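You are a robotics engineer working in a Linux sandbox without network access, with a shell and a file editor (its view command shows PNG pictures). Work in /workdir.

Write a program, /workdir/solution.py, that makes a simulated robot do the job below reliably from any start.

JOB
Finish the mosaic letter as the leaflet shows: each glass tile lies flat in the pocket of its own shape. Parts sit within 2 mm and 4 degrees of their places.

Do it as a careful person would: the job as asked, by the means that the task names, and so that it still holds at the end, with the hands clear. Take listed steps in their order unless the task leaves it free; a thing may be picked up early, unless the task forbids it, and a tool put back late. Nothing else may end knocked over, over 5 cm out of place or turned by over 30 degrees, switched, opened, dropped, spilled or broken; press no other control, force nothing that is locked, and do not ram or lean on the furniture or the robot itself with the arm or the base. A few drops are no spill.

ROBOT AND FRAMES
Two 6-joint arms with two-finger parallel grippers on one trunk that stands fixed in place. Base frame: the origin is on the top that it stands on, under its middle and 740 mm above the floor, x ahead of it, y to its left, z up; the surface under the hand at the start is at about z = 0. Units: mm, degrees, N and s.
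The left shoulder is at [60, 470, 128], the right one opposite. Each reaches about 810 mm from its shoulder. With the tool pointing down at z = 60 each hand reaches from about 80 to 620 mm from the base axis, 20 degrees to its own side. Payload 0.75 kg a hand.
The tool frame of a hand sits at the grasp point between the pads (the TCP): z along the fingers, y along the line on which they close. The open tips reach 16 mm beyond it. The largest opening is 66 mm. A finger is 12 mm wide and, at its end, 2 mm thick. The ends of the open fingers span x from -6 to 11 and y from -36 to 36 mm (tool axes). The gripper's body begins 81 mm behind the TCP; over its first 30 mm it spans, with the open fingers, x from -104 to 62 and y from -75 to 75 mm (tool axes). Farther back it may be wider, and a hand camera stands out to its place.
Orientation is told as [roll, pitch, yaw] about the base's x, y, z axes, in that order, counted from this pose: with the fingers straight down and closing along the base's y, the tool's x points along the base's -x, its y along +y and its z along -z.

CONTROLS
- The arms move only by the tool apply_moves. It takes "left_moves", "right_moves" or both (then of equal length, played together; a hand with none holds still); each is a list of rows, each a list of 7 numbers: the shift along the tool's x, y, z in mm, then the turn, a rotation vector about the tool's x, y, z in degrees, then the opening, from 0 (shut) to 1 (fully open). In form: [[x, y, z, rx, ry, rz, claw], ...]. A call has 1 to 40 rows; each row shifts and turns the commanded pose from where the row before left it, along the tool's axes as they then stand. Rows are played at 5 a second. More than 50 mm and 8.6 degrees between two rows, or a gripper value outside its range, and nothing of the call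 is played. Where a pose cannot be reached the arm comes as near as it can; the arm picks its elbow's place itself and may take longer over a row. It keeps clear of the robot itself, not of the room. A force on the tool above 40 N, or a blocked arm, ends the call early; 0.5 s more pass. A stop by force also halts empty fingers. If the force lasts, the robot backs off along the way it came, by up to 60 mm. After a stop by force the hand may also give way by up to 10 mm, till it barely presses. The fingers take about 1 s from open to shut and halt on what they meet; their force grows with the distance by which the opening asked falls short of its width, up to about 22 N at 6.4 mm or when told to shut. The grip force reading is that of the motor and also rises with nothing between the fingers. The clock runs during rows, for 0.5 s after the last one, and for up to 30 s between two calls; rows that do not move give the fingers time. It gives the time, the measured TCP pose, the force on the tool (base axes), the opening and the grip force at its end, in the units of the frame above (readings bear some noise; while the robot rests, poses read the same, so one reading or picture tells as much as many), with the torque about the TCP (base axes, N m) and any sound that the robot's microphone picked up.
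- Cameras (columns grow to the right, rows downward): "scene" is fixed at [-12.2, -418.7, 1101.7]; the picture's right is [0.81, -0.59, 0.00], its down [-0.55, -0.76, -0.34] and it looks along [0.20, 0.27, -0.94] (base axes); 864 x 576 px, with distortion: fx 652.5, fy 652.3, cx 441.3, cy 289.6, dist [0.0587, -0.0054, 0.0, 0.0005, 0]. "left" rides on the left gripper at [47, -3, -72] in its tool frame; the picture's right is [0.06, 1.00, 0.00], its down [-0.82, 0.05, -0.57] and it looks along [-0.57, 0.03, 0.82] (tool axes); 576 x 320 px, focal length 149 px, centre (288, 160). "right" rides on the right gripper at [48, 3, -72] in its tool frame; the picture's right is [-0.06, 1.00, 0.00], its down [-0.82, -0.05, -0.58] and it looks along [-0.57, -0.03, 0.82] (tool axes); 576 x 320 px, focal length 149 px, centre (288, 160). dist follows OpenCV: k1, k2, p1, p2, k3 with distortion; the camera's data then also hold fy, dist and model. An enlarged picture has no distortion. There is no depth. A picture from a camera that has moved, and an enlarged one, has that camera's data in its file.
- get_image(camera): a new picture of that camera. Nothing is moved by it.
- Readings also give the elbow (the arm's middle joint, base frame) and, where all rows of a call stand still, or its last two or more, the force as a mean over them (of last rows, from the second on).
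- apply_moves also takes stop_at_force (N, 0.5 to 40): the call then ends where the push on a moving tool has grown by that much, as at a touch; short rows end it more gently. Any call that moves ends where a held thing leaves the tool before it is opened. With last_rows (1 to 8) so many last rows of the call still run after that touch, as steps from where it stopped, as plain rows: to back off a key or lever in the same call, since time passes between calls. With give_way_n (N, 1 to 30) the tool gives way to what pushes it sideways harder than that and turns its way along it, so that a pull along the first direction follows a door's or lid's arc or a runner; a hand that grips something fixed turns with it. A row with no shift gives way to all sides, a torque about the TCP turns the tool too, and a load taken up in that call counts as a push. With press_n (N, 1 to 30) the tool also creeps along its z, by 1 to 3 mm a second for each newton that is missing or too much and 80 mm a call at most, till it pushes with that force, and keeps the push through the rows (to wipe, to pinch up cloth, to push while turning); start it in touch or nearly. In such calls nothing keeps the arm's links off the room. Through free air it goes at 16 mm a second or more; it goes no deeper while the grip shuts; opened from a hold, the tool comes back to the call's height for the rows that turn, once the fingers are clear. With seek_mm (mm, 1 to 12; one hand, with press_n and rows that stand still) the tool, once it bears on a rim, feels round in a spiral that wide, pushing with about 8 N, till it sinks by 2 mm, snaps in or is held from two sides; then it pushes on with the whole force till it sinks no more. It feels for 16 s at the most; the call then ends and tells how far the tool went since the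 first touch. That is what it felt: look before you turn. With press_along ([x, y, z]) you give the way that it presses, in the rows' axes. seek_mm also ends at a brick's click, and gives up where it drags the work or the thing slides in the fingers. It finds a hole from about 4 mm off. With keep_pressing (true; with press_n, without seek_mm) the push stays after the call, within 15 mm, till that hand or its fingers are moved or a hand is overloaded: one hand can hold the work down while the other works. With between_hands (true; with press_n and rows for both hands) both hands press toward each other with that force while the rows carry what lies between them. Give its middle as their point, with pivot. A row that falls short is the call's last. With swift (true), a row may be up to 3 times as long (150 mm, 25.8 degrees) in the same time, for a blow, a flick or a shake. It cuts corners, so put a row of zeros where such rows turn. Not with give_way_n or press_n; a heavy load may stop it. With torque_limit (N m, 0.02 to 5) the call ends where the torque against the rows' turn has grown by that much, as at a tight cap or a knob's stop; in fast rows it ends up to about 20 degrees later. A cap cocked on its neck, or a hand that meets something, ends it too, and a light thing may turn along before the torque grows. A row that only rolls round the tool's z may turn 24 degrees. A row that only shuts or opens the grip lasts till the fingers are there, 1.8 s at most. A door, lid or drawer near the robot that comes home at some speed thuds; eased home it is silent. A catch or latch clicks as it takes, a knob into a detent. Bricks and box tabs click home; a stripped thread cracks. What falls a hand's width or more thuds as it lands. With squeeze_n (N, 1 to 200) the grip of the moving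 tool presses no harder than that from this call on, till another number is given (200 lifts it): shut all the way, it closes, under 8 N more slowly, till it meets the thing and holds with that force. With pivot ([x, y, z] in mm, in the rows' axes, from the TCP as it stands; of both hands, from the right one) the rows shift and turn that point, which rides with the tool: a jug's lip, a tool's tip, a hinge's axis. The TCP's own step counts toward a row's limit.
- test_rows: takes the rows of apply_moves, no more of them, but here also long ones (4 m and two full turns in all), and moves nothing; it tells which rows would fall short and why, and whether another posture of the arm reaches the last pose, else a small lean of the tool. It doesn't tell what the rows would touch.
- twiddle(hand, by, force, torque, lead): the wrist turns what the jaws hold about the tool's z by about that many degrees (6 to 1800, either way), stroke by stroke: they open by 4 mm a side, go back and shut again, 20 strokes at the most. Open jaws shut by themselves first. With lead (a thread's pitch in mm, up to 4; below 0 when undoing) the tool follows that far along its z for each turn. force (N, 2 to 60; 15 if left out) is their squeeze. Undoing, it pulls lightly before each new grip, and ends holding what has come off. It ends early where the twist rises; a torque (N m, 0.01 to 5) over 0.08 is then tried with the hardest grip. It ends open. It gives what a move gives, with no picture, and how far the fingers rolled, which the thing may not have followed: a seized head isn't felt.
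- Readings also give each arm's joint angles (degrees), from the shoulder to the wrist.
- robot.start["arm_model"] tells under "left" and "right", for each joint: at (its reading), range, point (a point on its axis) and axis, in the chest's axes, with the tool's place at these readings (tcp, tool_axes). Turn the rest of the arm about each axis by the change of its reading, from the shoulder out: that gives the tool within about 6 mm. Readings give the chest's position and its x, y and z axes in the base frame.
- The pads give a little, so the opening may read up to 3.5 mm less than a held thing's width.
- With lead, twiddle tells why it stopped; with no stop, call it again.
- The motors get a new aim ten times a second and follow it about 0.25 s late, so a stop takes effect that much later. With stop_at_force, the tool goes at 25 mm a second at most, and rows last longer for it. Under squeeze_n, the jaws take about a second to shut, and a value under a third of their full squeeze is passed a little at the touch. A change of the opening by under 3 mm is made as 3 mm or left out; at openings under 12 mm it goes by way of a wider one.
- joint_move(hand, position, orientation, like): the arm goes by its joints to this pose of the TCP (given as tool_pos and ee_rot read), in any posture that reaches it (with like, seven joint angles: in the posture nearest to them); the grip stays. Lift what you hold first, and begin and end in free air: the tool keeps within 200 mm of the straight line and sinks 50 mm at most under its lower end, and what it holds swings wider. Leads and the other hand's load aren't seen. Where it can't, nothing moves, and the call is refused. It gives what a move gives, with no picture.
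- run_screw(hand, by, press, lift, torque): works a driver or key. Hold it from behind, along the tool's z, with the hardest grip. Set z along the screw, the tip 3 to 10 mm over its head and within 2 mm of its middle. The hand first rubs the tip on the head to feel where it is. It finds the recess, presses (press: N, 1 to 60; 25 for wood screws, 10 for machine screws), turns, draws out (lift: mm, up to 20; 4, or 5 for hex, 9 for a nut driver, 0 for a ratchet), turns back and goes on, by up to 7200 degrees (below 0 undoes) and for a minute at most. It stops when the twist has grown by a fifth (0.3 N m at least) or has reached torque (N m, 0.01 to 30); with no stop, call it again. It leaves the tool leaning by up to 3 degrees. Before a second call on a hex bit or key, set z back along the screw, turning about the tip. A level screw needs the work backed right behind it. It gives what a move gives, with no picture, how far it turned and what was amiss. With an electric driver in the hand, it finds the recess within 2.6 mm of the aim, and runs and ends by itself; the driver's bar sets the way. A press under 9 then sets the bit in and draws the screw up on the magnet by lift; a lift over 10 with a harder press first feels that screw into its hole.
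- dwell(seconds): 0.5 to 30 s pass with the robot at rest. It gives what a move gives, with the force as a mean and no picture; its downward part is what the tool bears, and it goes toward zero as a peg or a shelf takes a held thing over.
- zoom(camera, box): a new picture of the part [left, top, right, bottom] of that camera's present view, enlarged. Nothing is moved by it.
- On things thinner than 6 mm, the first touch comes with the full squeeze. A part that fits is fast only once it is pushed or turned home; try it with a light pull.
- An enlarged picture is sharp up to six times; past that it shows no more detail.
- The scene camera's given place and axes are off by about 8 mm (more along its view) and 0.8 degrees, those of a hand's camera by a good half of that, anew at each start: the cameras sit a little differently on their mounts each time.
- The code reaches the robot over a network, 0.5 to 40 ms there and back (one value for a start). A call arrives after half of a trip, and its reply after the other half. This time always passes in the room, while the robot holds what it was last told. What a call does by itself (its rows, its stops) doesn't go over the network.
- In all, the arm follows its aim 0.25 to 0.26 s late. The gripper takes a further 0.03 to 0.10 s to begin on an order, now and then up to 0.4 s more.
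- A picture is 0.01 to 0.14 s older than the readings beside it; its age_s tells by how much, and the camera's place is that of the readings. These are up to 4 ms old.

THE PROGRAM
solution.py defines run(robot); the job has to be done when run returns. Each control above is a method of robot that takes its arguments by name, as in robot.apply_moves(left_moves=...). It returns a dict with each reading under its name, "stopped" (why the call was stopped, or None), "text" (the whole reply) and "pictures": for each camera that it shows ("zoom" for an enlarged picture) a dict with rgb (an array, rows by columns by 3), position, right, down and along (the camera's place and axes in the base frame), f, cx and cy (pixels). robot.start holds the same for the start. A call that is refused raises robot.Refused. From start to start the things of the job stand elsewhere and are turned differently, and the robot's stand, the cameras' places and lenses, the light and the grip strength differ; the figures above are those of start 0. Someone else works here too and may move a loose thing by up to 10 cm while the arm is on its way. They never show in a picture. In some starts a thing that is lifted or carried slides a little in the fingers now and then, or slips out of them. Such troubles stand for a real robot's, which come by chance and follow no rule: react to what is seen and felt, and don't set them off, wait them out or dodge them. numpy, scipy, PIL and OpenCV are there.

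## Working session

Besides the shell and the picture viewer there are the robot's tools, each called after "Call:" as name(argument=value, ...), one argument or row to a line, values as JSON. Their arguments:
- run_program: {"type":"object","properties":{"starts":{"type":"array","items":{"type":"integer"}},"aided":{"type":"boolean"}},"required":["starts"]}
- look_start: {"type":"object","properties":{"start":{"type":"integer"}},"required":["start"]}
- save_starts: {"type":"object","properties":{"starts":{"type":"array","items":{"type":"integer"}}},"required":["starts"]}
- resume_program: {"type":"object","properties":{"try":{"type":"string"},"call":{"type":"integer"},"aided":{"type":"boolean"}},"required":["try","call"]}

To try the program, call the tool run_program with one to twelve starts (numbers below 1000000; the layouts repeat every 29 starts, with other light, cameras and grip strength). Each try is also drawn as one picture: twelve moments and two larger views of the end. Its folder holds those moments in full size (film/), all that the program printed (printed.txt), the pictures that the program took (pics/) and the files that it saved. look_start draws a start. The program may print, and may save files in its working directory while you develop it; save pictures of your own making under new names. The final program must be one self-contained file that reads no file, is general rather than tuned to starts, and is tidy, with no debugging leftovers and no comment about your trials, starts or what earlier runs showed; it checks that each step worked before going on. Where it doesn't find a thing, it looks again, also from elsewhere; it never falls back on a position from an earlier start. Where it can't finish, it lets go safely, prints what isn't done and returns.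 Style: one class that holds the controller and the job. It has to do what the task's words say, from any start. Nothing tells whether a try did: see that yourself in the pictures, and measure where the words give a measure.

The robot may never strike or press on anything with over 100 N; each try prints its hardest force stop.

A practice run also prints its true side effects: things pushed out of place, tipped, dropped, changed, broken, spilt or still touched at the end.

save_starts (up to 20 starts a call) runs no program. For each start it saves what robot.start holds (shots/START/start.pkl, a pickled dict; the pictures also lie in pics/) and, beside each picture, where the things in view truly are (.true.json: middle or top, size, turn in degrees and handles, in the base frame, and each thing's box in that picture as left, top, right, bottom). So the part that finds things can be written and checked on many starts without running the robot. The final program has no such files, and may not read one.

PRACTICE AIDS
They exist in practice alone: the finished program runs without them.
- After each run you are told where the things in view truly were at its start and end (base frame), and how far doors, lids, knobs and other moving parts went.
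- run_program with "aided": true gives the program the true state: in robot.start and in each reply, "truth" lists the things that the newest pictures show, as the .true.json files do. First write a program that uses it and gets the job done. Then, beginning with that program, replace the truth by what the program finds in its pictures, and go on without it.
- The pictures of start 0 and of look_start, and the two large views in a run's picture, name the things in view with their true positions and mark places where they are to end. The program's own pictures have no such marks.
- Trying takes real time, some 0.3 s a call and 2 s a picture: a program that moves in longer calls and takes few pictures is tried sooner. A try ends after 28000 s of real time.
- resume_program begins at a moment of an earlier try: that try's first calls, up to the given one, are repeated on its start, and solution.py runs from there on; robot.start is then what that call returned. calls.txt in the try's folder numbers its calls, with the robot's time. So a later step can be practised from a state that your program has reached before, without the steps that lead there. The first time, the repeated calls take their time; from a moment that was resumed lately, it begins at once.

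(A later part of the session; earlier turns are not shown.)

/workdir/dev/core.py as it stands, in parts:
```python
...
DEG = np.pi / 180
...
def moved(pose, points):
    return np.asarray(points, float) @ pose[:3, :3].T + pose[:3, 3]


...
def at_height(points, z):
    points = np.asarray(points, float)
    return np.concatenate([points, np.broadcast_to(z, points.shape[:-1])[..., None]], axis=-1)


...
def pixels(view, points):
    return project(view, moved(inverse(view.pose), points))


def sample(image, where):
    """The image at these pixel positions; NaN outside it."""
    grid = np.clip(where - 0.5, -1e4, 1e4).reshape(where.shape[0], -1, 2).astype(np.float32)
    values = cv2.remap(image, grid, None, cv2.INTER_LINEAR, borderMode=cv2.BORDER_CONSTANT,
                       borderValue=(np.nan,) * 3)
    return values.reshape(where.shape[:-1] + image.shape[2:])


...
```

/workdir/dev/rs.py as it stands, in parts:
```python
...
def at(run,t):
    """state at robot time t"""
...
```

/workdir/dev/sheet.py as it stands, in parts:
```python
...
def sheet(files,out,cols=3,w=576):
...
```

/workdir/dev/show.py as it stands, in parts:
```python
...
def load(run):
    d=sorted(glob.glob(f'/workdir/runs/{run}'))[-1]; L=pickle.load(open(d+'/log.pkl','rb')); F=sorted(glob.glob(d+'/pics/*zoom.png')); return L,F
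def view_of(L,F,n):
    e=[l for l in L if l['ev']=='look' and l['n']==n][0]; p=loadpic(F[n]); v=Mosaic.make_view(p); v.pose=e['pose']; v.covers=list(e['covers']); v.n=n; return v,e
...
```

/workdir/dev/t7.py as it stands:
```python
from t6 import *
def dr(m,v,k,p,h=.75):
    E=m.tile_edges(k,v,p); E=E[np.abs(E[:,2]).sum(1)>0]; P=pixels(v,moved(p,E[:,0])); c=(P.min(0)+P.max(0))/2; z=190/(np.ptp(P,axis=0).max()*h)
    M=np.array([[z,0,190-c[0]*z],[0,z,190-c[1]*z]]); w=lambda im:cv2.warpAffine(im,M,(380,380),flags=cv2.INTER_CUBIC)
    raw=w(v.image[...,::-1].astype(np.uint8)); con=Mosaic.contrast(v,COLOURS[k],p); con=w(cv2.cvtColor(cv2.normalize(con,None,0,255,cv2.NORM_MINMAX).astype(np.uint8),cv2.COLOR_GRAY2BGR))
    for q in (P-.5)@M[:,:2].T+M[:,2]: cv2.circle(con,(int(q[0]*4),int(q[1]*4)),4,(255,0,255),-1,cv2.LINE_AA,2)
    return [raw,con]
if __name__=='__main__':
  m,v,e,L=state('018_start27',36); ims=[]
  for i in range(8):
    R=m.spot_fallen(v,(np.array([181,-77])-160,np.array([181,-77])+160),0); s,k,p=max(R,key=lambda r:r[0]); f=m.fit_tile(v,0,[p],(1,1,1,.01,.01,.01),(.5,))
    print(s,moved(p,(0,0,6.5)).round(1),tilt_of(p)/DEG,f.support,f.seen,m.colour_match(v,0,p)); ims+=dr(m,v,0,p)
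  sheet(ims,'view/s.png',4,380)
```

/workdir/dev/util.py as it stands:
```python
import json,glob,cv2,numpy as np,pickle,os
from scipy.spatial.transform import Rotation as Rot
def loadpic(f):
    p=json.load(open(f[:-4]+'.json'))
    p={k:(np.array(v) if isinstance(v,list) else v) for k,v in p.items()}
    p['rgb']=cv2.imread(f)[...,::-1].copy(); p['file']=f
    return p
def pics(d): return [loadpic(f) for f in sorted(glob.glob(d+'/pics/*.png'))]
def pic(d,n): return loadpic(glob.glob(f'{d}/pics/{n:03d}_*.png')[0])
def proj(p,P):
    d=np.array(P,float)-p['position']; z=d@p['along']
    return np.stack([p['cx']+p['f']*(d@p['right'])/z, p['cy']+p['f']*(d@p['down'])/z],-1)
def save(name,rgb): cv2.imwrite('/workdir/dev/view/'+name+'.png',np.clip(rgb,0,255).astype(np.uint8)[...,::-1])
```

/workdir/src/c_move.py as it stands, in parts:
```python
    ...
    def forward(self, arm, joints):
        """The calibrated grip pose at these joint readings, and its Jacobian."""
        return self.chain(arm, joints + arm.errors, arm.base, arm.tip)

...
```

View /workdir/dev/view/s.png

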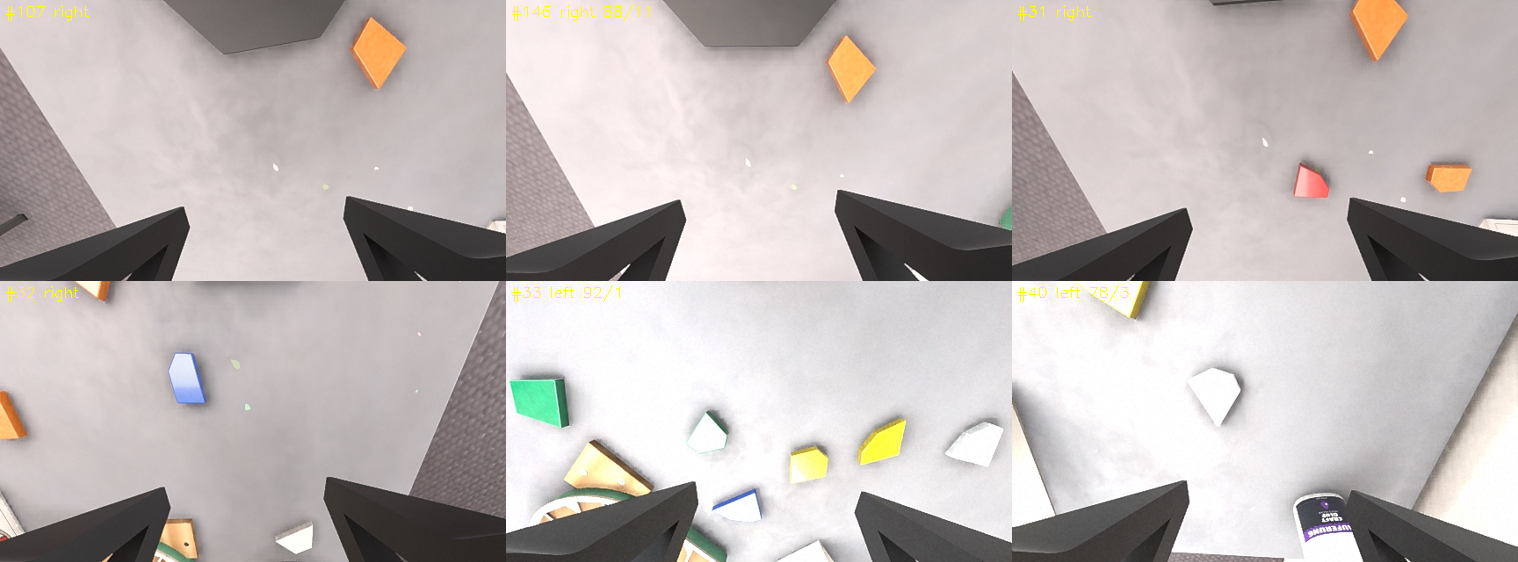

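```bash
cd /workdir/runs; awk '($1>=212&&$1<=226)||($1>=232&&$1<=250)||($1>=349&&$1<=360)||($1>=395&&$1<=410)||($1>=590&&$1<=606)' 019_start27/log.txt | cut -c1-150; echo; grep -v "fit #\|steer\|  load\|LOWER\|lower" 019_start16/log.txt | awk '$1>200 && $1<1075' | cut -c1-140 | grep -v "spot #[0-9]* \[[-0-9 ]*\]  [0-9]s"
```

```text
 212    fit #49 pocket s0.91 n285 z 0.1 tilt 0.1 d [0.2 -0.1 0.1 0.0 0.1 0.0]
 212    fit #49 blue s1.00 n82 z 27.1 tilt 0.1 d [-0.5 -0.4 -0.0 0.0 0.0 0.0]
 212    fit #49 blue s1.00 n82 z 26.5 tilt 0.3 d [0.0 -0.0 -0.6 0.3 0.0 0.0]
 212    SEATED 2 True s1.00 z -0.7..-0.5 xy 0.5 
 212 PLAN 3 white [126 320 0] left lean 0 cost 0.2  (1s; real 269)
 216    fit #50 white s1.00 n125 z -0.3 tilt 0.0 d [0.7 0.5 -0.3 0.0 -0.0 -0.4]
 218    steer [-1.9 2.2 -15.6 1.6 0.9 -0.1] -> 2 True [0.0 0.2 -1.9 0.1 0.0 0.1]
 225    steer [-0.7 1.3 -17.2 0.2 0.1 -0.1] -> 6 False [5.4 -12.4 -34.0 -3.5 -1.3 0.2]
 225 TROUBLE the fingers do not get down beside tile 4
 225 RECOVER 3 [119 335 41]
 232   spot #51 [126 319]  3:0.97(126,320) 7:0.74(124,318) 0s
 232 PLAN 3 white [126 320 0] left lean 48 cost 12.0 -> [145 285] (11s; real 302)
 239    fit #52 white s0.93 n99 z 1.4 tilt 0.0 d [0.7 0.8 1.4 0.0 0.0 0.2]
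 242    steer [-1.6 -6.7 3.1 -1.5 -0.5 1.0] -> 3 False [-3.5 -11.2 5.6 -2.8 0.5 0.2]
 249    steer [0.7 0.7 5.8 -0.9 -0.6 0.4] -> 6 False [-0.9 -3.7 3.3 -1.3 0.1 0.7]
 249 TROUBLE the fingers do not get down beside tile 4
 249 RECOVER 3 [125 325 8]
 349 PLAN 5 green [185 469 0] NONE (11s; real 463)
 349 DRAG 5 left lean 15 [45 0 0]
 352    fit #66 green s1.00 n86 z -1.2 tilt 0.0 d [1.1 -0.2 -1.2 -0.0 0.0 -0.2]
 356    steer [-5.7 1.4 -13.9 -0.0 1.5 -0.5] -> 2 True [-2.5 0.5 -3.2 0.2 1.2 -0.5]
 357    lower [-5.9 -0.7 2.1 -0.2 4.4 0.5] F [-6.9, 0.8, 34.5]
 359 TROUBLE the left arm stopped in row 6 (left hand): the force on the tool passed its limit at 40 N (the readings are from after the stop); the com
 359 RECOVER 5 [234 467 15]
 395 PLAN 6 red [186 -390 0] NONE (14s; real 532)
 395 DRAG 6 right lean 0 [32 32 0]
 399    fit #72 red s1.00 n89 z -0.0 tilt 0.0 d [0.7 0.1 -0.0 0.0 -0.0 0.4]
 401    steer [-3.2 -2.3 -19.5 -1.2 1.5 -0.2] -> 1 True [0.7 0.8 0.4 -0.5 0.1 0.1]
 403    lower [-5.7 -3.3 -0.0 -1.3 3.0 0.3] F [-8.6, -4.3, 20.5]
 408   spot #73 [217 -359]  6:0.91(224,-356) 0s
 408 PLAN 6 red [224 -356 0] right lean 0 cost 0.5  (1s; real 547)
 590    fit #99 pocket s0.87 n181 z 0.0 tilt 0.2 d [-0.6 0.3 0.0 -0.1 0.2 0.1]
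 590    fit #99 yellow s0.89 n83 z 27.1 tilt 0.2 d [0.1 -0.4 -0.0 -0.0 -0.0 -0.2]
 590    fit #99 yellow s1.00 n93 z 26.3 tilt 1.0 d [-0.4 -0.1 -0.8 -0.3 0.8 -0.1]
 590    SEATED 9 True s1.00 z -1.1..-0.5 xy 0.6 
 590 PLAN 10 red [147 140 0] right lean 12 cost 0.9  (0s; real 795)
 598    fit #100 red s1.00 n119 z -0.2 tilt 0.0 d [-0.1 0.8 -0.2 0.0 0.0 0.4]
 598    steer [0.6 -0.0 -5.8 0.5 -0.3 0.4] -> 0 True 
 605    steer [0.0 0.2 2.3 0.4 0.0 0.1] -> 6 False [-0.2 -1.0 -3.5 0.2 0.1 -0.1]
 605 TROUBLE the fingers do not get down beside tile 11
 605 RECOVER 10 [149 144 11]

 226    SEATED 2 True s1.00 z -0.5..0.7 xy 0.3 
 229 PLAN 3 white [78 260 0] left lean 0 cost 0.2  (5s; real 289)
 262    SEATED 3 True s0.99 z -0.3..0.3 xy 0.8 
 262 PLAN 4 orange [373 -510 0] right lean 0 cost 0.3  (0s; real 337)
 302    SEATED 4 True s1.00 z -0.6..0.2 xy 0.7 
 302 PLAN 5 green [168 60 0] right lean 0 cost 0.7  (0s; real 395)
 320    SEATED 5 True s1.00 z -1.8..-1.7 xy 0.2 
 320 FIND [6, 7, 8, 9, 10, 11]
 324   spot #66 [90 -480]  7:0.90(274,-414) 0s
 324   spot #67 [90 0]  8:0.83(302,62) 10:0.83(225,143) 0s
 324   spot #69 [490 -480]  7:0.88(274,-414) 0s
 324   spot #70 [490 0]  8:0.95(302,63) 0s
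 324   spot #71 [490 480]  9:0.94(458,309) 0s
 331   spot #74 [97 -406]  6:0.68(165,-367) 0s
 358   spot #79 [287 -31]  8:0.95(301,64) 0s
 364   spot #80 [477 344]  9:0.78(457,309) 0s
 373   spot #83 [287 -406]  7:0.97(273,-414) 0s
 382   spot #85 [287 154]  8:0.73(300,66) 10:0.87(225,144) 0s
 384   spot #86 [97 154]  10:0.81(225,143) 0s
 392 FOUND missing [6, 11]
 392 FIND [6]
 395   spot #89 [90 -480]  7:0.90(274,-414) 0s
 395   spot #90 [90 0]  8:0.77(303,62) 10:0.83(225,143) 0s
 395   spot #92 [490 -480]  7:0.88(274,-414) 0s
 395   spot #93 [490 0]  8:0.96(302,63) 0s
 395   spot #94 [490 480]  9:0.91(458,309) 0s
 399   spot #96 [420 -220] FALLEN 6:0.25(299,-109,39,t88) 6:0.42(392,-204,51,t30) 6:0.31(326,-91,31,t32) 2s
 405   spot #97 [68 -371] FALLEN 0s
 412   spot #98 [68 379] FALLEN 0s
 417   spot #99 [258 -561]  7:0.78(272,-415) 0s
 417   spot #99 [258 -561] FALLEN 0s
 422   spot #100 [448 379]  9:0.70(457,309) 0s
 422   spot #100 [448 379] FALLEN 0s
 426   spot #101 [68 4] FALLEN 6:0.00(185,-2,59,t38) 1s
 434   spot #102 [68 -186] FALLEN 6:0.46(207,-122,39,t23) 6:0.49(231,-156,31,t22) 1s
 442   spot #103 [258 379] FALLEN 0s
 445   spot #104 [258 4]  8:0.97(301,63) 0s
 445   spot #104 [258 4] FALLEN 6:0.33(265,-87,43,t6) 6:0.40(309,-128,25,t18) 6:0.43(220,-111,56,t85) 2s
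 453   spot #105 [258 -371]  7:0.96(273,-413) 0s
 453   spot #105 [258 -371] FALLEN 0s
 456   spot #106 [448 4] FALLEN 0s
 459   spot #107 [448 -186] FALLEN 6:0.34(320,-82,14,t14) 1s
 465   spot #108 [448 189]  8:0.81(300,63) 9:0.94(456,309) 0s
 465   spot #108 [448 189] FALLEN 0s
 467   spot #109 [258 189]  8:0.80(301,65) 0s
 467   spot #109 [258 189] FALLEN 0s
 473   spot #110 [258 -186] FALLEN 6:0.47(253,-57,22,t20) 6:0.34(220,-122,54,t43) 2s
 480   spot #111 [68 189] FALLEN 0s
 486   spot #112 [448 -561] FALLEN 0s
 489   spot #113 [448 -371] FALLEN 0s
 489 FOUND missing [6, 11]
 489 FIND [6]
 491   spot #114 [90 -480]  7:0.90(274,-414) 0s
 491   spot #115 [90 0]  8:0.82(302,62) 10:0.83(225,143) 0s
 491   spot #117 [490 -480]  7:0.89(274,-414) 0s
 491   spot #118 [490 0]  8:0.96(302,63) 0s
 491   spot #119 [490 480]  9:0.95(458,308) 0s
 496   spot #121 [420 -220] FALLEN 6:0.43(392,-203,48,t28) 6:0.29(283,-98,11,t44) 1s
 500   spot #122 [82 -405] FALLEN 0s
 504   spot #123 [272 -595] FALLEN 0s
 509   spot #124 [82 -30] FALLEN 6:0.57(200,-111,44,t21) 1s
 517   spot #125 [82 345] FALLEN 0s
 524   spot #126 [82 -220] FALLEN 6:0.62(225,-169,46,t27) 1s
 530   spot #127 [462 345]  9:0.78(456,310) 0s
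 530   spot #127 [462 345] FALLEN 0s
 536   spot #128 [272 -30]  8:0.93(302,63) 0s
 536   spot #128 [272 -30] FALLEN 6:0.58(249,-49,36,t35) 6:0.39(248,-60,56,t83) 1s
 541   spot #129 [272 -405]  7:0.97(273,-415) 0s
 541   spot #129 [272 -405] FALLEN 6:0.30(235,-491,9,t16) 1s
 545   spot #130 [272 345] FALLEN 0s
 548   spot #131 [462 155] FALLEN 0s
 550   spot #132 [272 155]  8:0.75(302,65) 10:0.78(224,145) 0s
 550   spot #132 [272 155] FALLEN 0s
 555   spot #133 [462 -220] FALLEN 6:0.39(399,-206,46,t26) 1s
 558   spot #134 [272 -220] FALLEN 6:0.62(318,-199,23,t14) 6:0.56(311,-93,26,t11) 6:0.36(212,-124,38,t46) 2s
 563   spot #135 [462 -405] FALLEN 0s
 568   spot #136 [82 155]  10:0.71(225,143) 0s
 568   spot #136 [82 155] FALLEN 0s
 574   spot #137 [462 -595] FALLEN 0s
 574 FOUND missing [6, 11]
 574 FIND [6]
 577   spot #138 [90 -480]  7:0.90(274,-414) 0s
 577   spot #139 [90 0]  8:0.80(302,62) 10:0.83(225,143) 0s
 577   spot #141 [490 -480]  7:0.88(274,-414) 0s
 577   spot #142 [490 0]  8:0.96(302,63) 0s
 577   spot #143 [490 480]  9:0.95(458,308) 0s
 581   spot #145 [420 -220] FALLEN 6:0.24(290,-111,35,t78) 6:0.45(391,-203,47,t28) 6:0.35(323,-90,24,t65) 2s
 587   spot #146 [60 -369] FALLEN 6:0.39(137,-365,8,t52) 1s
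 595   spot #147 [60 381] FALLEN 0s
 600   spot #148 [250 -559]  7:0.80(272,-414) 0s
 600   spot #148 [250 -559] FALLEN 0s
 604   spot #149 [440 381]  9:0.70(457,309) 0s
 604   spot #149 [440 381] FALLEN 0s
 609   spot #150 [60 6] FALLEN 6:0.00(189,2,50,t5) 1s
 617   spot #151 [60 -184] FALLEN 6:0.56(203,-123,43,t19) 1s
 624   spot #152 [250 381] FALLEN 0s
 628   spot #153 [250 -369]  7:0.96(273,-414) 0s
 628   spot #153 [250 -369] FALLEN 6:0.83(166,-368,3,t3) 1s
 628 FOUND missing [11]
 628 PLAN 6 red [166 -368 3] right lean 24 cost 3.5 -> [175 -315] (5s; real 851)
 649 PLAN 6 red [173 -316 0] right lean 0 cost 0.5  (0s; real 877)
 672    SEATED 6 True s1.00 z -0.9..0.1 xy 0.5 
 672 PLAN 7 white [273 -414 0] right lean 0 cost 0.0  (1s; real 910)
 701    SEATED 7 True s1.00 z -0.9..-0.2 xy 0.6 
 701 PLAN 8 blue [302 63 0] right lean 0 cost 1.2  (0s; real 955)
 721 TROUBLE tile 9 does not sit in the fingers as it should
 721 RECOVER 8 [268 -181 56]
 738   spot #169 [279 -300]  8:0.86(280,-302) 0s
 738 PLAN 8 blue [280 -302 0] right lean 0 cost 1.2  (0s; real 1004)
 761    SEATED 8 True s0.96 z -0.4..-0.0 xy 0.6 
 761 PLAN 9 yellow [458 308 0] left lean 0 cost 0.0 -> [190 75] (2s; real 1039)
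 783 PLAN 9 yellow [189 77 0] right lean 0 cost 0.0  (0s; real 1069)
 799 TROUBLE the fingers do not get down beside tile 10
 799 RECOVER 9 [187 80 11]
 812   spot #178 [188 80]  9:0.84(188,78) 10:0.84(225,144) 0s
 812 PLAN 9 yellow [188 78 0] right lean 0 cost 0.0  (0s; real 1102)
 850    SEATED 9 True s1.00 z -1.3..-0.3 xy 0.7 
 850 PLAN 10 red [225 144 0] left lean 0 cost 0.2 -> [190 75] (2s; real 1162)
 878 PLAN 10 red [190 77 0] right lean 0 cost 0.2  (0s; real 1196)
 913    SEATED 10 True s1.00 z -0.8..0.1 xy 0.4 
 913 FIND [11]
 916   spot #194 [490 0]  11:0.72(396,-220) 0s
 987 FOUND missing [11]
 987 FIND [11]
 989   spot #219 [490 0]  11:0.73(396,-220) 0s
 993   spot #222 [396 -220] FALLEN 11:0.51(325,-201,58,t38) 11:0.37(353,-206,60,t60) 11:0.64(316,-125,27,t62) 11:0.75(295,-156,33,t63) 3s
 998   spot #223 [65 -403] FALLEN 0s
1002   spot #224 [255 -593]  11:0.72(234,-522) 0s
1002   spot #224 [255 -593] FALLEN 11:0.96(234,-525,10,t7) 1s
1002 FOUND missing []
1002 PLAN 11 orange [234 -525 10] right lean 0 cost 0.0 -> [265 -465] (5s; real 1386)
1022 PLAN 11 orange [262 -466 0] right lean 0 cost 0.0  (1s; real 1412)
1045    SEATED 11 True s1.00 z -1.2..0.3 xy 1.0 
1048    SEATED 0 True s1.00 z -1.4..-1.2 xy 0.7 
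1050    SEATED 1 True s1.00 z -1.0..-0.3 xy 0.3 
1052    SEATED 2 False s0.34 z -3.2..17.9 xy 11.1 
1054    SEATED 2 False s0.11 z -7.1..15.2 xy 18.5 
1054 TROUBLE tile 3 does not lie flat in its pocket
1054 RECOVER 2 [299 -2 85]
1060   spot #236 [298 -10] FALLEN 0s
1063   spot #237 [378 -10] FALLEN 0s
1065   spot #238 [218 -10] FALLEN 2:0.84(309,-83,34,t30) 1s
1065 PLAN 2 blue [309 -83 34] right lean 0 cost 0.0 -> [250 60] (2s; real 1476)
1070 TROUBLE tile 3 is not where it was
1070 RECOVER 2 [311 -86 65]
```

```bash
cd /workdir/dev; cat > w2.py <<'E'
from show import *
# crops of the blank from the scene/hand pictures, rectified: w2.py RUN n n ...
L,F=load(sys.argv[1]); ims=[]
for n in map(int,sys.argv[2:]):
    v,e=view_of(L,F,n); g=np.stack(np.meshgrid(np.linspace(150,-150,250),np.linspace(150,-150,250),indexing='ij'),-1)
    im=np.nan_to_num(sample(v.image,pixels(v,moved(e['blank'],at_height(g,38.)))))[...,::-1].astype(np.uint8).copy(); cv2.putText(im,'#%d %s'%(n,e['cam']),(4,16),0,.5,(0,255,255),1); ims.append(im)
sheet(ims,'view/s.png',6,250)
E
python3 w2.py 019_start16 73 79 95 104 110 120 128 144 194 219 222 235 236 237 238 239 240 241
```

```text
(no output)
```

View /workdir/dev/view/s.png

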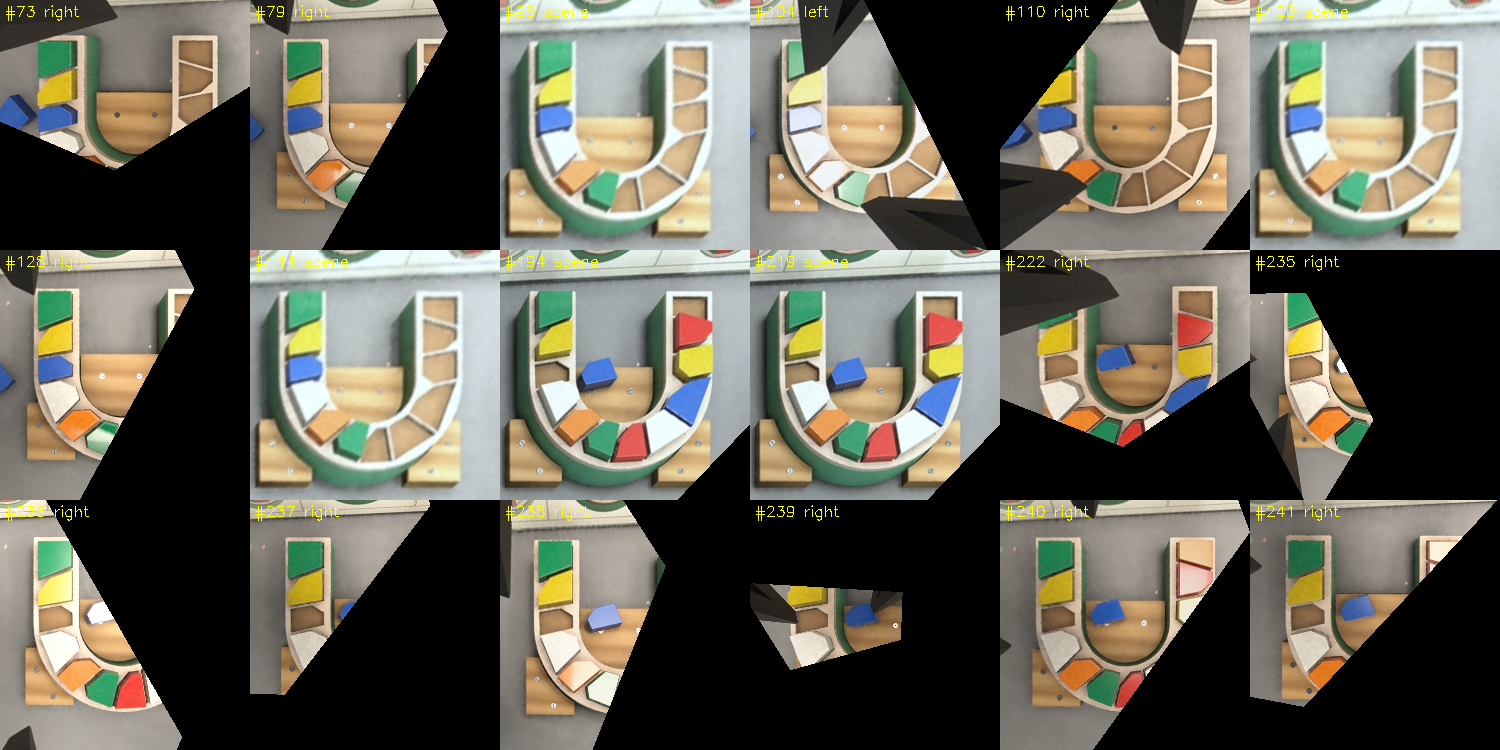

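```bash
cd /workdir/dev; awk '($1>=701&&$1<=728)||($1>=783&&$1<=800)' ../runs/019_start16/log.txt | cut -c1-150; cat > q.py <<'E'
from rs import *
m,e,L=at('019_start16',715); arm=m.arms[1]
for l in L:
    if l['ev']=='play' and 712<l['t']<722:
        print(l['t'],l['gap'],len(l['aims']),m.forward(arm,l['q0'])[0][:3,3].round(),'->',m.forward(arm,l['q'])[0][:3,3].round())
        if len(l['aims'])>5: print(np.array([m.forward(arm,a)[0][:3,3] for a in l['aims']]).round().T, (l['lead']/DEG).round(1))
E
python3 q.py; python3 w2.py 019_start16 163 164 165 166 167 168 
```

```text
 701    fit #164 pocket s0.99 n176 z 0.3 tilt 0.1 d [0.1 0.4 0.3 0.1 0.1 0.1]
 701    fit #164 white s0.79 n85 z 27.3 tilt 0.1 d [-0.1 -0.4 -0.0 -0.0 -0.0 0.2]
 701    fit #164 white s1.00 n108 z 26.8 tilt 0.5 d [-0.0 -0.1 -0.5 -0.6 -0.3 0.1]
 701    SEATED 7 True s1.00 z -0.9..-0.2 xy 0.6 
 701 PLAN 8 blue [302 63 0] right lean 0 cost 1.2  (0s; real 955)
 707    fit #165 blue s1.00 n115 z 0.8 tilt 0.0 d [1.4 -0.7 0.8 0.0 0.0 0.1]
 710    steer [3.2 0.1 -4.0 0.4 -0.6 0.1] -> 3 False [3.4 1.8 5.6 0.4 -0.5 0.2]
 712    steer [1.6 3.1 6.1 0.8 -0.5 -0.3] -> 1 True [0.0 -0.4 -0.3 0.1 -0.2 0.4]
 713    fit #166 blue s1.00 n87 z 0.8 tilt 0.0 d [-0.4 -0.8 0.0 0.0 0.0 0.7]
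 713    load [0.2 -0.3 0.4 0.1 0.0 -1.1] open 37.9/38.2
 721    fit #167 blue s0.29 n26 z 48.0 tilt 0.2 d [-0.9 -0.0 -0.8 -0.1 -0.1 -2.4]
 721    fit #167 blue s0.79 n89 z 54.2 tilt 21.0 d [0.9 -1.0 5.4 -8.8 -19.1 -1.9]
 721 TROUBLE tile 9 does not sit in the fingers as it should
 721 RECOVER 8 [268 -181 56]
 727    fit #168 blue s0.19 n17 z 26.9 tilt 0.5 d [-1.0 0.0 -0.8 -0.1 -0.1 -2.3]
 727    fit #168 blue s0.80 n98 z 33.7 tilt 20.8 d [1.0 -0.9 5.9 -8.8 -19.0 -2.0]
 727    load [-0.4 -0.2 -1.9 0.0 21.0 0.9] open 37.7/38.2
 783 PLAN 9 yellow [189 77 0] right lean 0 cost 0.0  (0s; real 1069)
 792    fit #177 yellow s1.00 n112 z 0.6 tilt 0.0 d [2.6 -1.0 0.6 -0.0 0.0 -0.0]
 792    steer [1.7 -0.1 -7.4 -0.2 -0.2 -0.3] -> 1 True [-0.5 -0.4 2.3 0.3 0.3 -0.3]
 799    steer [0.5 2.3 2.2 0.5 -0.1 -0.1] -> 6 False [0.0 -1.0 -3.5 0.3 -0.2 -0.0]
 799 TROUBLE the fingers do not get down beside tile 10
 799 RECOVER 9 [187 80 11]
712.1 54.23087559455871 2 [304.  53.   2.] -> [306.  56.   8.]
713.2 0.0 1 [306.  56.   8.] -> [307.  57.   8.]
714.6 0.0 4 [307.  57.   8.] -> [308.  55.  27.]
720.9 0.0 29 [308.  55.  27.] -> [ 268. -181.   56.]
[[ 311.  312.  313.  314.  315.  315.  316.  316.  316.  315.  315.  314.
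   313.  312.  311.  309.  307.  305.  302.  300.  297.  294.  290.  286.
   282.  278.  273.  270.  269.]
 [  59.   53.   47.   41.   35.   28.   21.   14.    6.   -2.  -10.  -19.
   -28.  -37.  -46.  -56.  -65.  -75.  -85.  -95. -105. -115. -126. -137.
  -147. -158. -169. -175. -178.]
 [  63.   59.   62.   64.   67.   69.   71.   73.   75.   76.   78.   79.
    80.   80.   81.   81.   81.   81.   81.   80.   79.   78.   77.   76.
    74.   72.   69.   68.   67.]] [[-0.1 -1.7 -1.3 -0.4 -0.1 -0.1]
 [ 0.5  0.4 -0.2  0.3  0.3  0.6]]
```

View /workdir/dev/view/s.png

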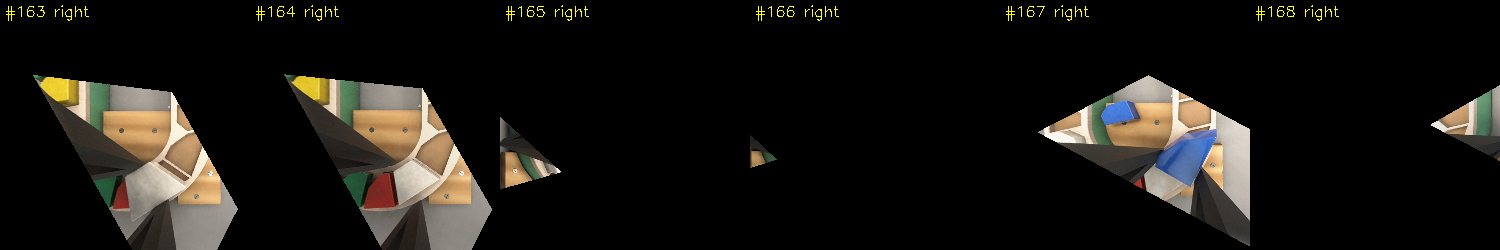

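```bash
cd /workdir/dev; cat > nd.py <<'E'
from rs import *
def nd(run,t0,t1):
    m,e,L=at(run,t0)
    for i,l in enumerate(L):
        if l['ev']=='play' and t0<l['t']<t1:
            arm=m.arms[l['arm']=='right']; n=L[i+1] if L[i+1]['ev']=='nudge' else None; f=lambda x:' '.join('%5.2f'%y for y in x/DEG)
            print(l['t'],m.forward(arm,l['q'])[0][:3,3].round(1),'want',f(n['change']) if n else '-','got',f(l['q']-l['q0']),'lead',f((l['aims'][-1]-l['q'])[:3]),'F',l['force'])
    print((l['q']/DEG).round() if 'q' in l else '')
if __name__=='__main__':
    for a in sys.argv[1:]: r,t0,t1=a.split(':'); nd(r,float(t0),float(t1))
E
python3 nd.py 019_start16:791:799.9 019_start27:597:605.9
```

```text
791.5 [185.3  79.2  33.3] want - got 71.74 72.10 -67.88  1.58 -4.94 217.17 lead  0.07 -0.51 -0.53 F [-4.4, -22.4, -1.8]
792.5 [187.6  79.5  23.6] want  0.00  0.69  0.00 -0.42 -0.44  0.31 got  0.05  0.95  0.06 -0.67 -0.74  0.12 lead  0.02 -0.36 -0.59 F [-3.4, -12.9, -0.6]
793.6 [186.6  76.8   5.6] want - got -0.08  0.38  2.75  0.32 -2.78  0.07 lead -0.21 -0.28 -0.11 F [0.6, 6.4, 4.7]
794.5 [188.1  82.6  11.7] want  0.00  0.00 -0.46  0.00  0.00  0.00 got -0.10  0.33 -1.80  0.24  0.45  0.02 lead  0.04 -0.96  0.01 F [-6.5, -23.0, -1.9]
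795.5 [187.   78.4   6.6] want  0.00  0.00  0.75  0.00  0.00 -0.15 got  0.03  0.07  0.87 -0.07  0.05 -0.32 lead  0.00 -1.03  0.15 F [2.0, 10.4, 4.6]
796.4 [187.6  80.3   9.2] want  0.00  0.00 -0.23  0.00  0.00  0.21 got -0.03  0.05 -0.61  0.04  0.18  0.18 lead  0.04 -1.08 -0.71 F [-4.5, -18.1, -1.4]
797.3 [187.9  79.8   9. ] want  0.00  0.00  0.24  0.00  0.00  0.00 got  0.00  0.01  0.01 -0.12  0.11  0.01 lead  0.03 -1.09  0.43 F [1.7, 6.1, 2.3]
798.2 [186.7  77.8   6.7] want  0.07  0.00  0.18  0.00  0.00  0.12 got  0.07 -0.03  0.50  0.01  0.00  0.14 lead  0.32 -1.06  0.02 F [2.6, 11.4, 3.4]
799.2 [187.1  80.1  11.3] want  0.00  0.00 -0.28  0.00  0.00  0.00 got -0.01  0.02 -0.92  0.06  0.50 -0.02 lead  0.21 -1.08 -0.22 F [-3.2, -13.0, -0.6]
[   6.  -25.  115.   -2.   88. -100.]
598.1 [148.2 143.3  31.5] want - got 23.64 31.04 -48.10  5.47  6.78 275.78 lead  0.12 -0.97  1.15 F [0.9, 4.6, 4.3]
599.5 [148.8 143.    5.3] want - got  0.04  0.55  3.95 -0.19 -4.63 -0.70 lead  0.07 -0.79  0.84 F [0.1, 5.6, 4.5]
600.5 [148.9 142.5   5.5] want  0.00 -0.22  0.00  0.00  0.00  0.00 got -0.02  0.01 -0.07  0.01  0.22 -0.01 lead  0.09 -3.11  0.09 F [-1.0, -4.5, -5.8]
601.4 [149.6 146.6  13.3] want  0.00  0.00 -0.31  0.00  0.00 -0.12 got  0.01 -0.02 -1.32 -0.03  0.39  0.02 lead  0.06 -2.32  0.23 F [1.2, 1.7, -1.5]
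602.3 [149.6 144.5   8.9] want  0.00  0.00  0.97  0.00 -0.23 -0.10 got -0.01 -0.01  0.80 -0.06 -0.34 -0.03 lead  0.07 -2.31  0.45 F [0.6, 5.3, -1.8]
603.3 [147.3 142.3   8.6] want  0.00  0.00  0.23  0.18  0.00 -0.17 got  0.02 -0.03  0.04  0.42  0.65 -0.35 lead  0.05 -2.28  0.57 F [-2.2, -6.7, -2.5]
604.4 [148.6 142.2   6.4] want  0.00  0.00  0.22 -0.30 -0.63  0.26 got -0.02 -0.02  0.45 -0.30 -0.56  0.22 lead  0.06 -2.26  0.27 F [3.7, 18.9, 0.7]
605.3 [149.  144.2  11.2] want  0.00  0.00 -0.23  0.00  0.00  0.00 got  0.01 -0.01 -0.82 -0.03  0.42  0.05 lead  0.05 -2.25  0.06 F [-2.8, -10.0, -3.9]
[  5. -25. 116.   0.  88.  -0.]
```

```bash
cd /workdir/dev; awk '$1>=1065' ../runs/019_start16/log.txt | grep -v "spot #[0-9]* \[[-0-9 ]*\]  [0-9]s\|RECOVER" | cut -c1-130 | head -24; python3 show.py 3 019_start16 238 239 241 242 243 244
```

```text
1065   spot #238 [218 -10] FALLEN 2:0.84(309,-83,34,t30) 1s
1065 PLAN 2 blue [309 -83 34] right lean 0 cost 0.0 -> [250 60] (2s; real 1476)
1070    fit #239 blue s0.38 n24 z 33.9 tilt 0.0 d [-19.7 -38.7 0.2 0.0 -0.0 -22.7]
1070    fit #239 perched blue s0.60 n40 z 18.6 tilt 53.6 d [-10.4 10.8 -10.0 -23.3 15.9 6.9]
1070 TROUBLE tile 3 is not where it was
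1077   spot #240 [309 -83] FALLEN 2:0.77(316,-90,23,t50) 1s
1080   spot #241 [389 -83] FALLEN 2:0.78(323,-87,10,t40) 1s
1080 PLAN 2 blue [323 -87 10] NONE (0s; real 1493)
1080 DRAG 2 right lean 0 [45 0 0]
1083    fit #242 blue s0.39 n33 z 12.0 tilt 0.0 d [4.3 -0.7 2.4 -0.0 0.0 5.6]
1083    fit #242 perched blue s0.70 n57 z 18.7 tilt 47.4 d [-1.4 -1.1 11.0 -60.9 -34.8 -4.1]
1083 TROUBLE tile 3 is not where it was
1088   spot #243 [323 -87] FALLEN 2:0.80(316,-90,24,t51) 1s
1088 PLAN 2 blue [316 -90 24] right lean 24 cost 3.0 -> [250 60] (2s; real 1506)
1093    fit #244 blue s0.40 n32 z 29.4 tilt 0.0 d [4.2 -3.8 5.2 0.0 0.0 -51.9]
1093    fit #244 perched blue s0.51 n35 z 10.8 tilt 30.4 d [5.0 9.5 -8.9 23.3 -12.3 15.3]
1093 TROUBLE tile 3 is not where it was
1101   spot #245 [316 -90] FALLEN 2:0.79(316,-91,23,t51) 1s
1101 PLAN 2 blue [316 -91 23] right lean 24 cost 3.0 -> [325 60] (2s; real 1524)
1109    fit #246 blue s0.44 n31 z 30.5 tilt 0.0 d [13.7 21.7 7.3 -0.0 -0.0 -152.2]
1109    fit #246 perched blue s0.72 n67 z 12.7 tilt 18.4 d [6.6 8.5 -3.5 8.5 -54.1 22.2]
1109 TROUBLE tile 3 is not where it was
1119   spot #247 [316 -91] FALLEN 2:0.74(316,-86,29,t48) 1s
1122   spot #248 [396 -91] FALLEN 2:0.78(323,-87,9,t39) 1s
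```

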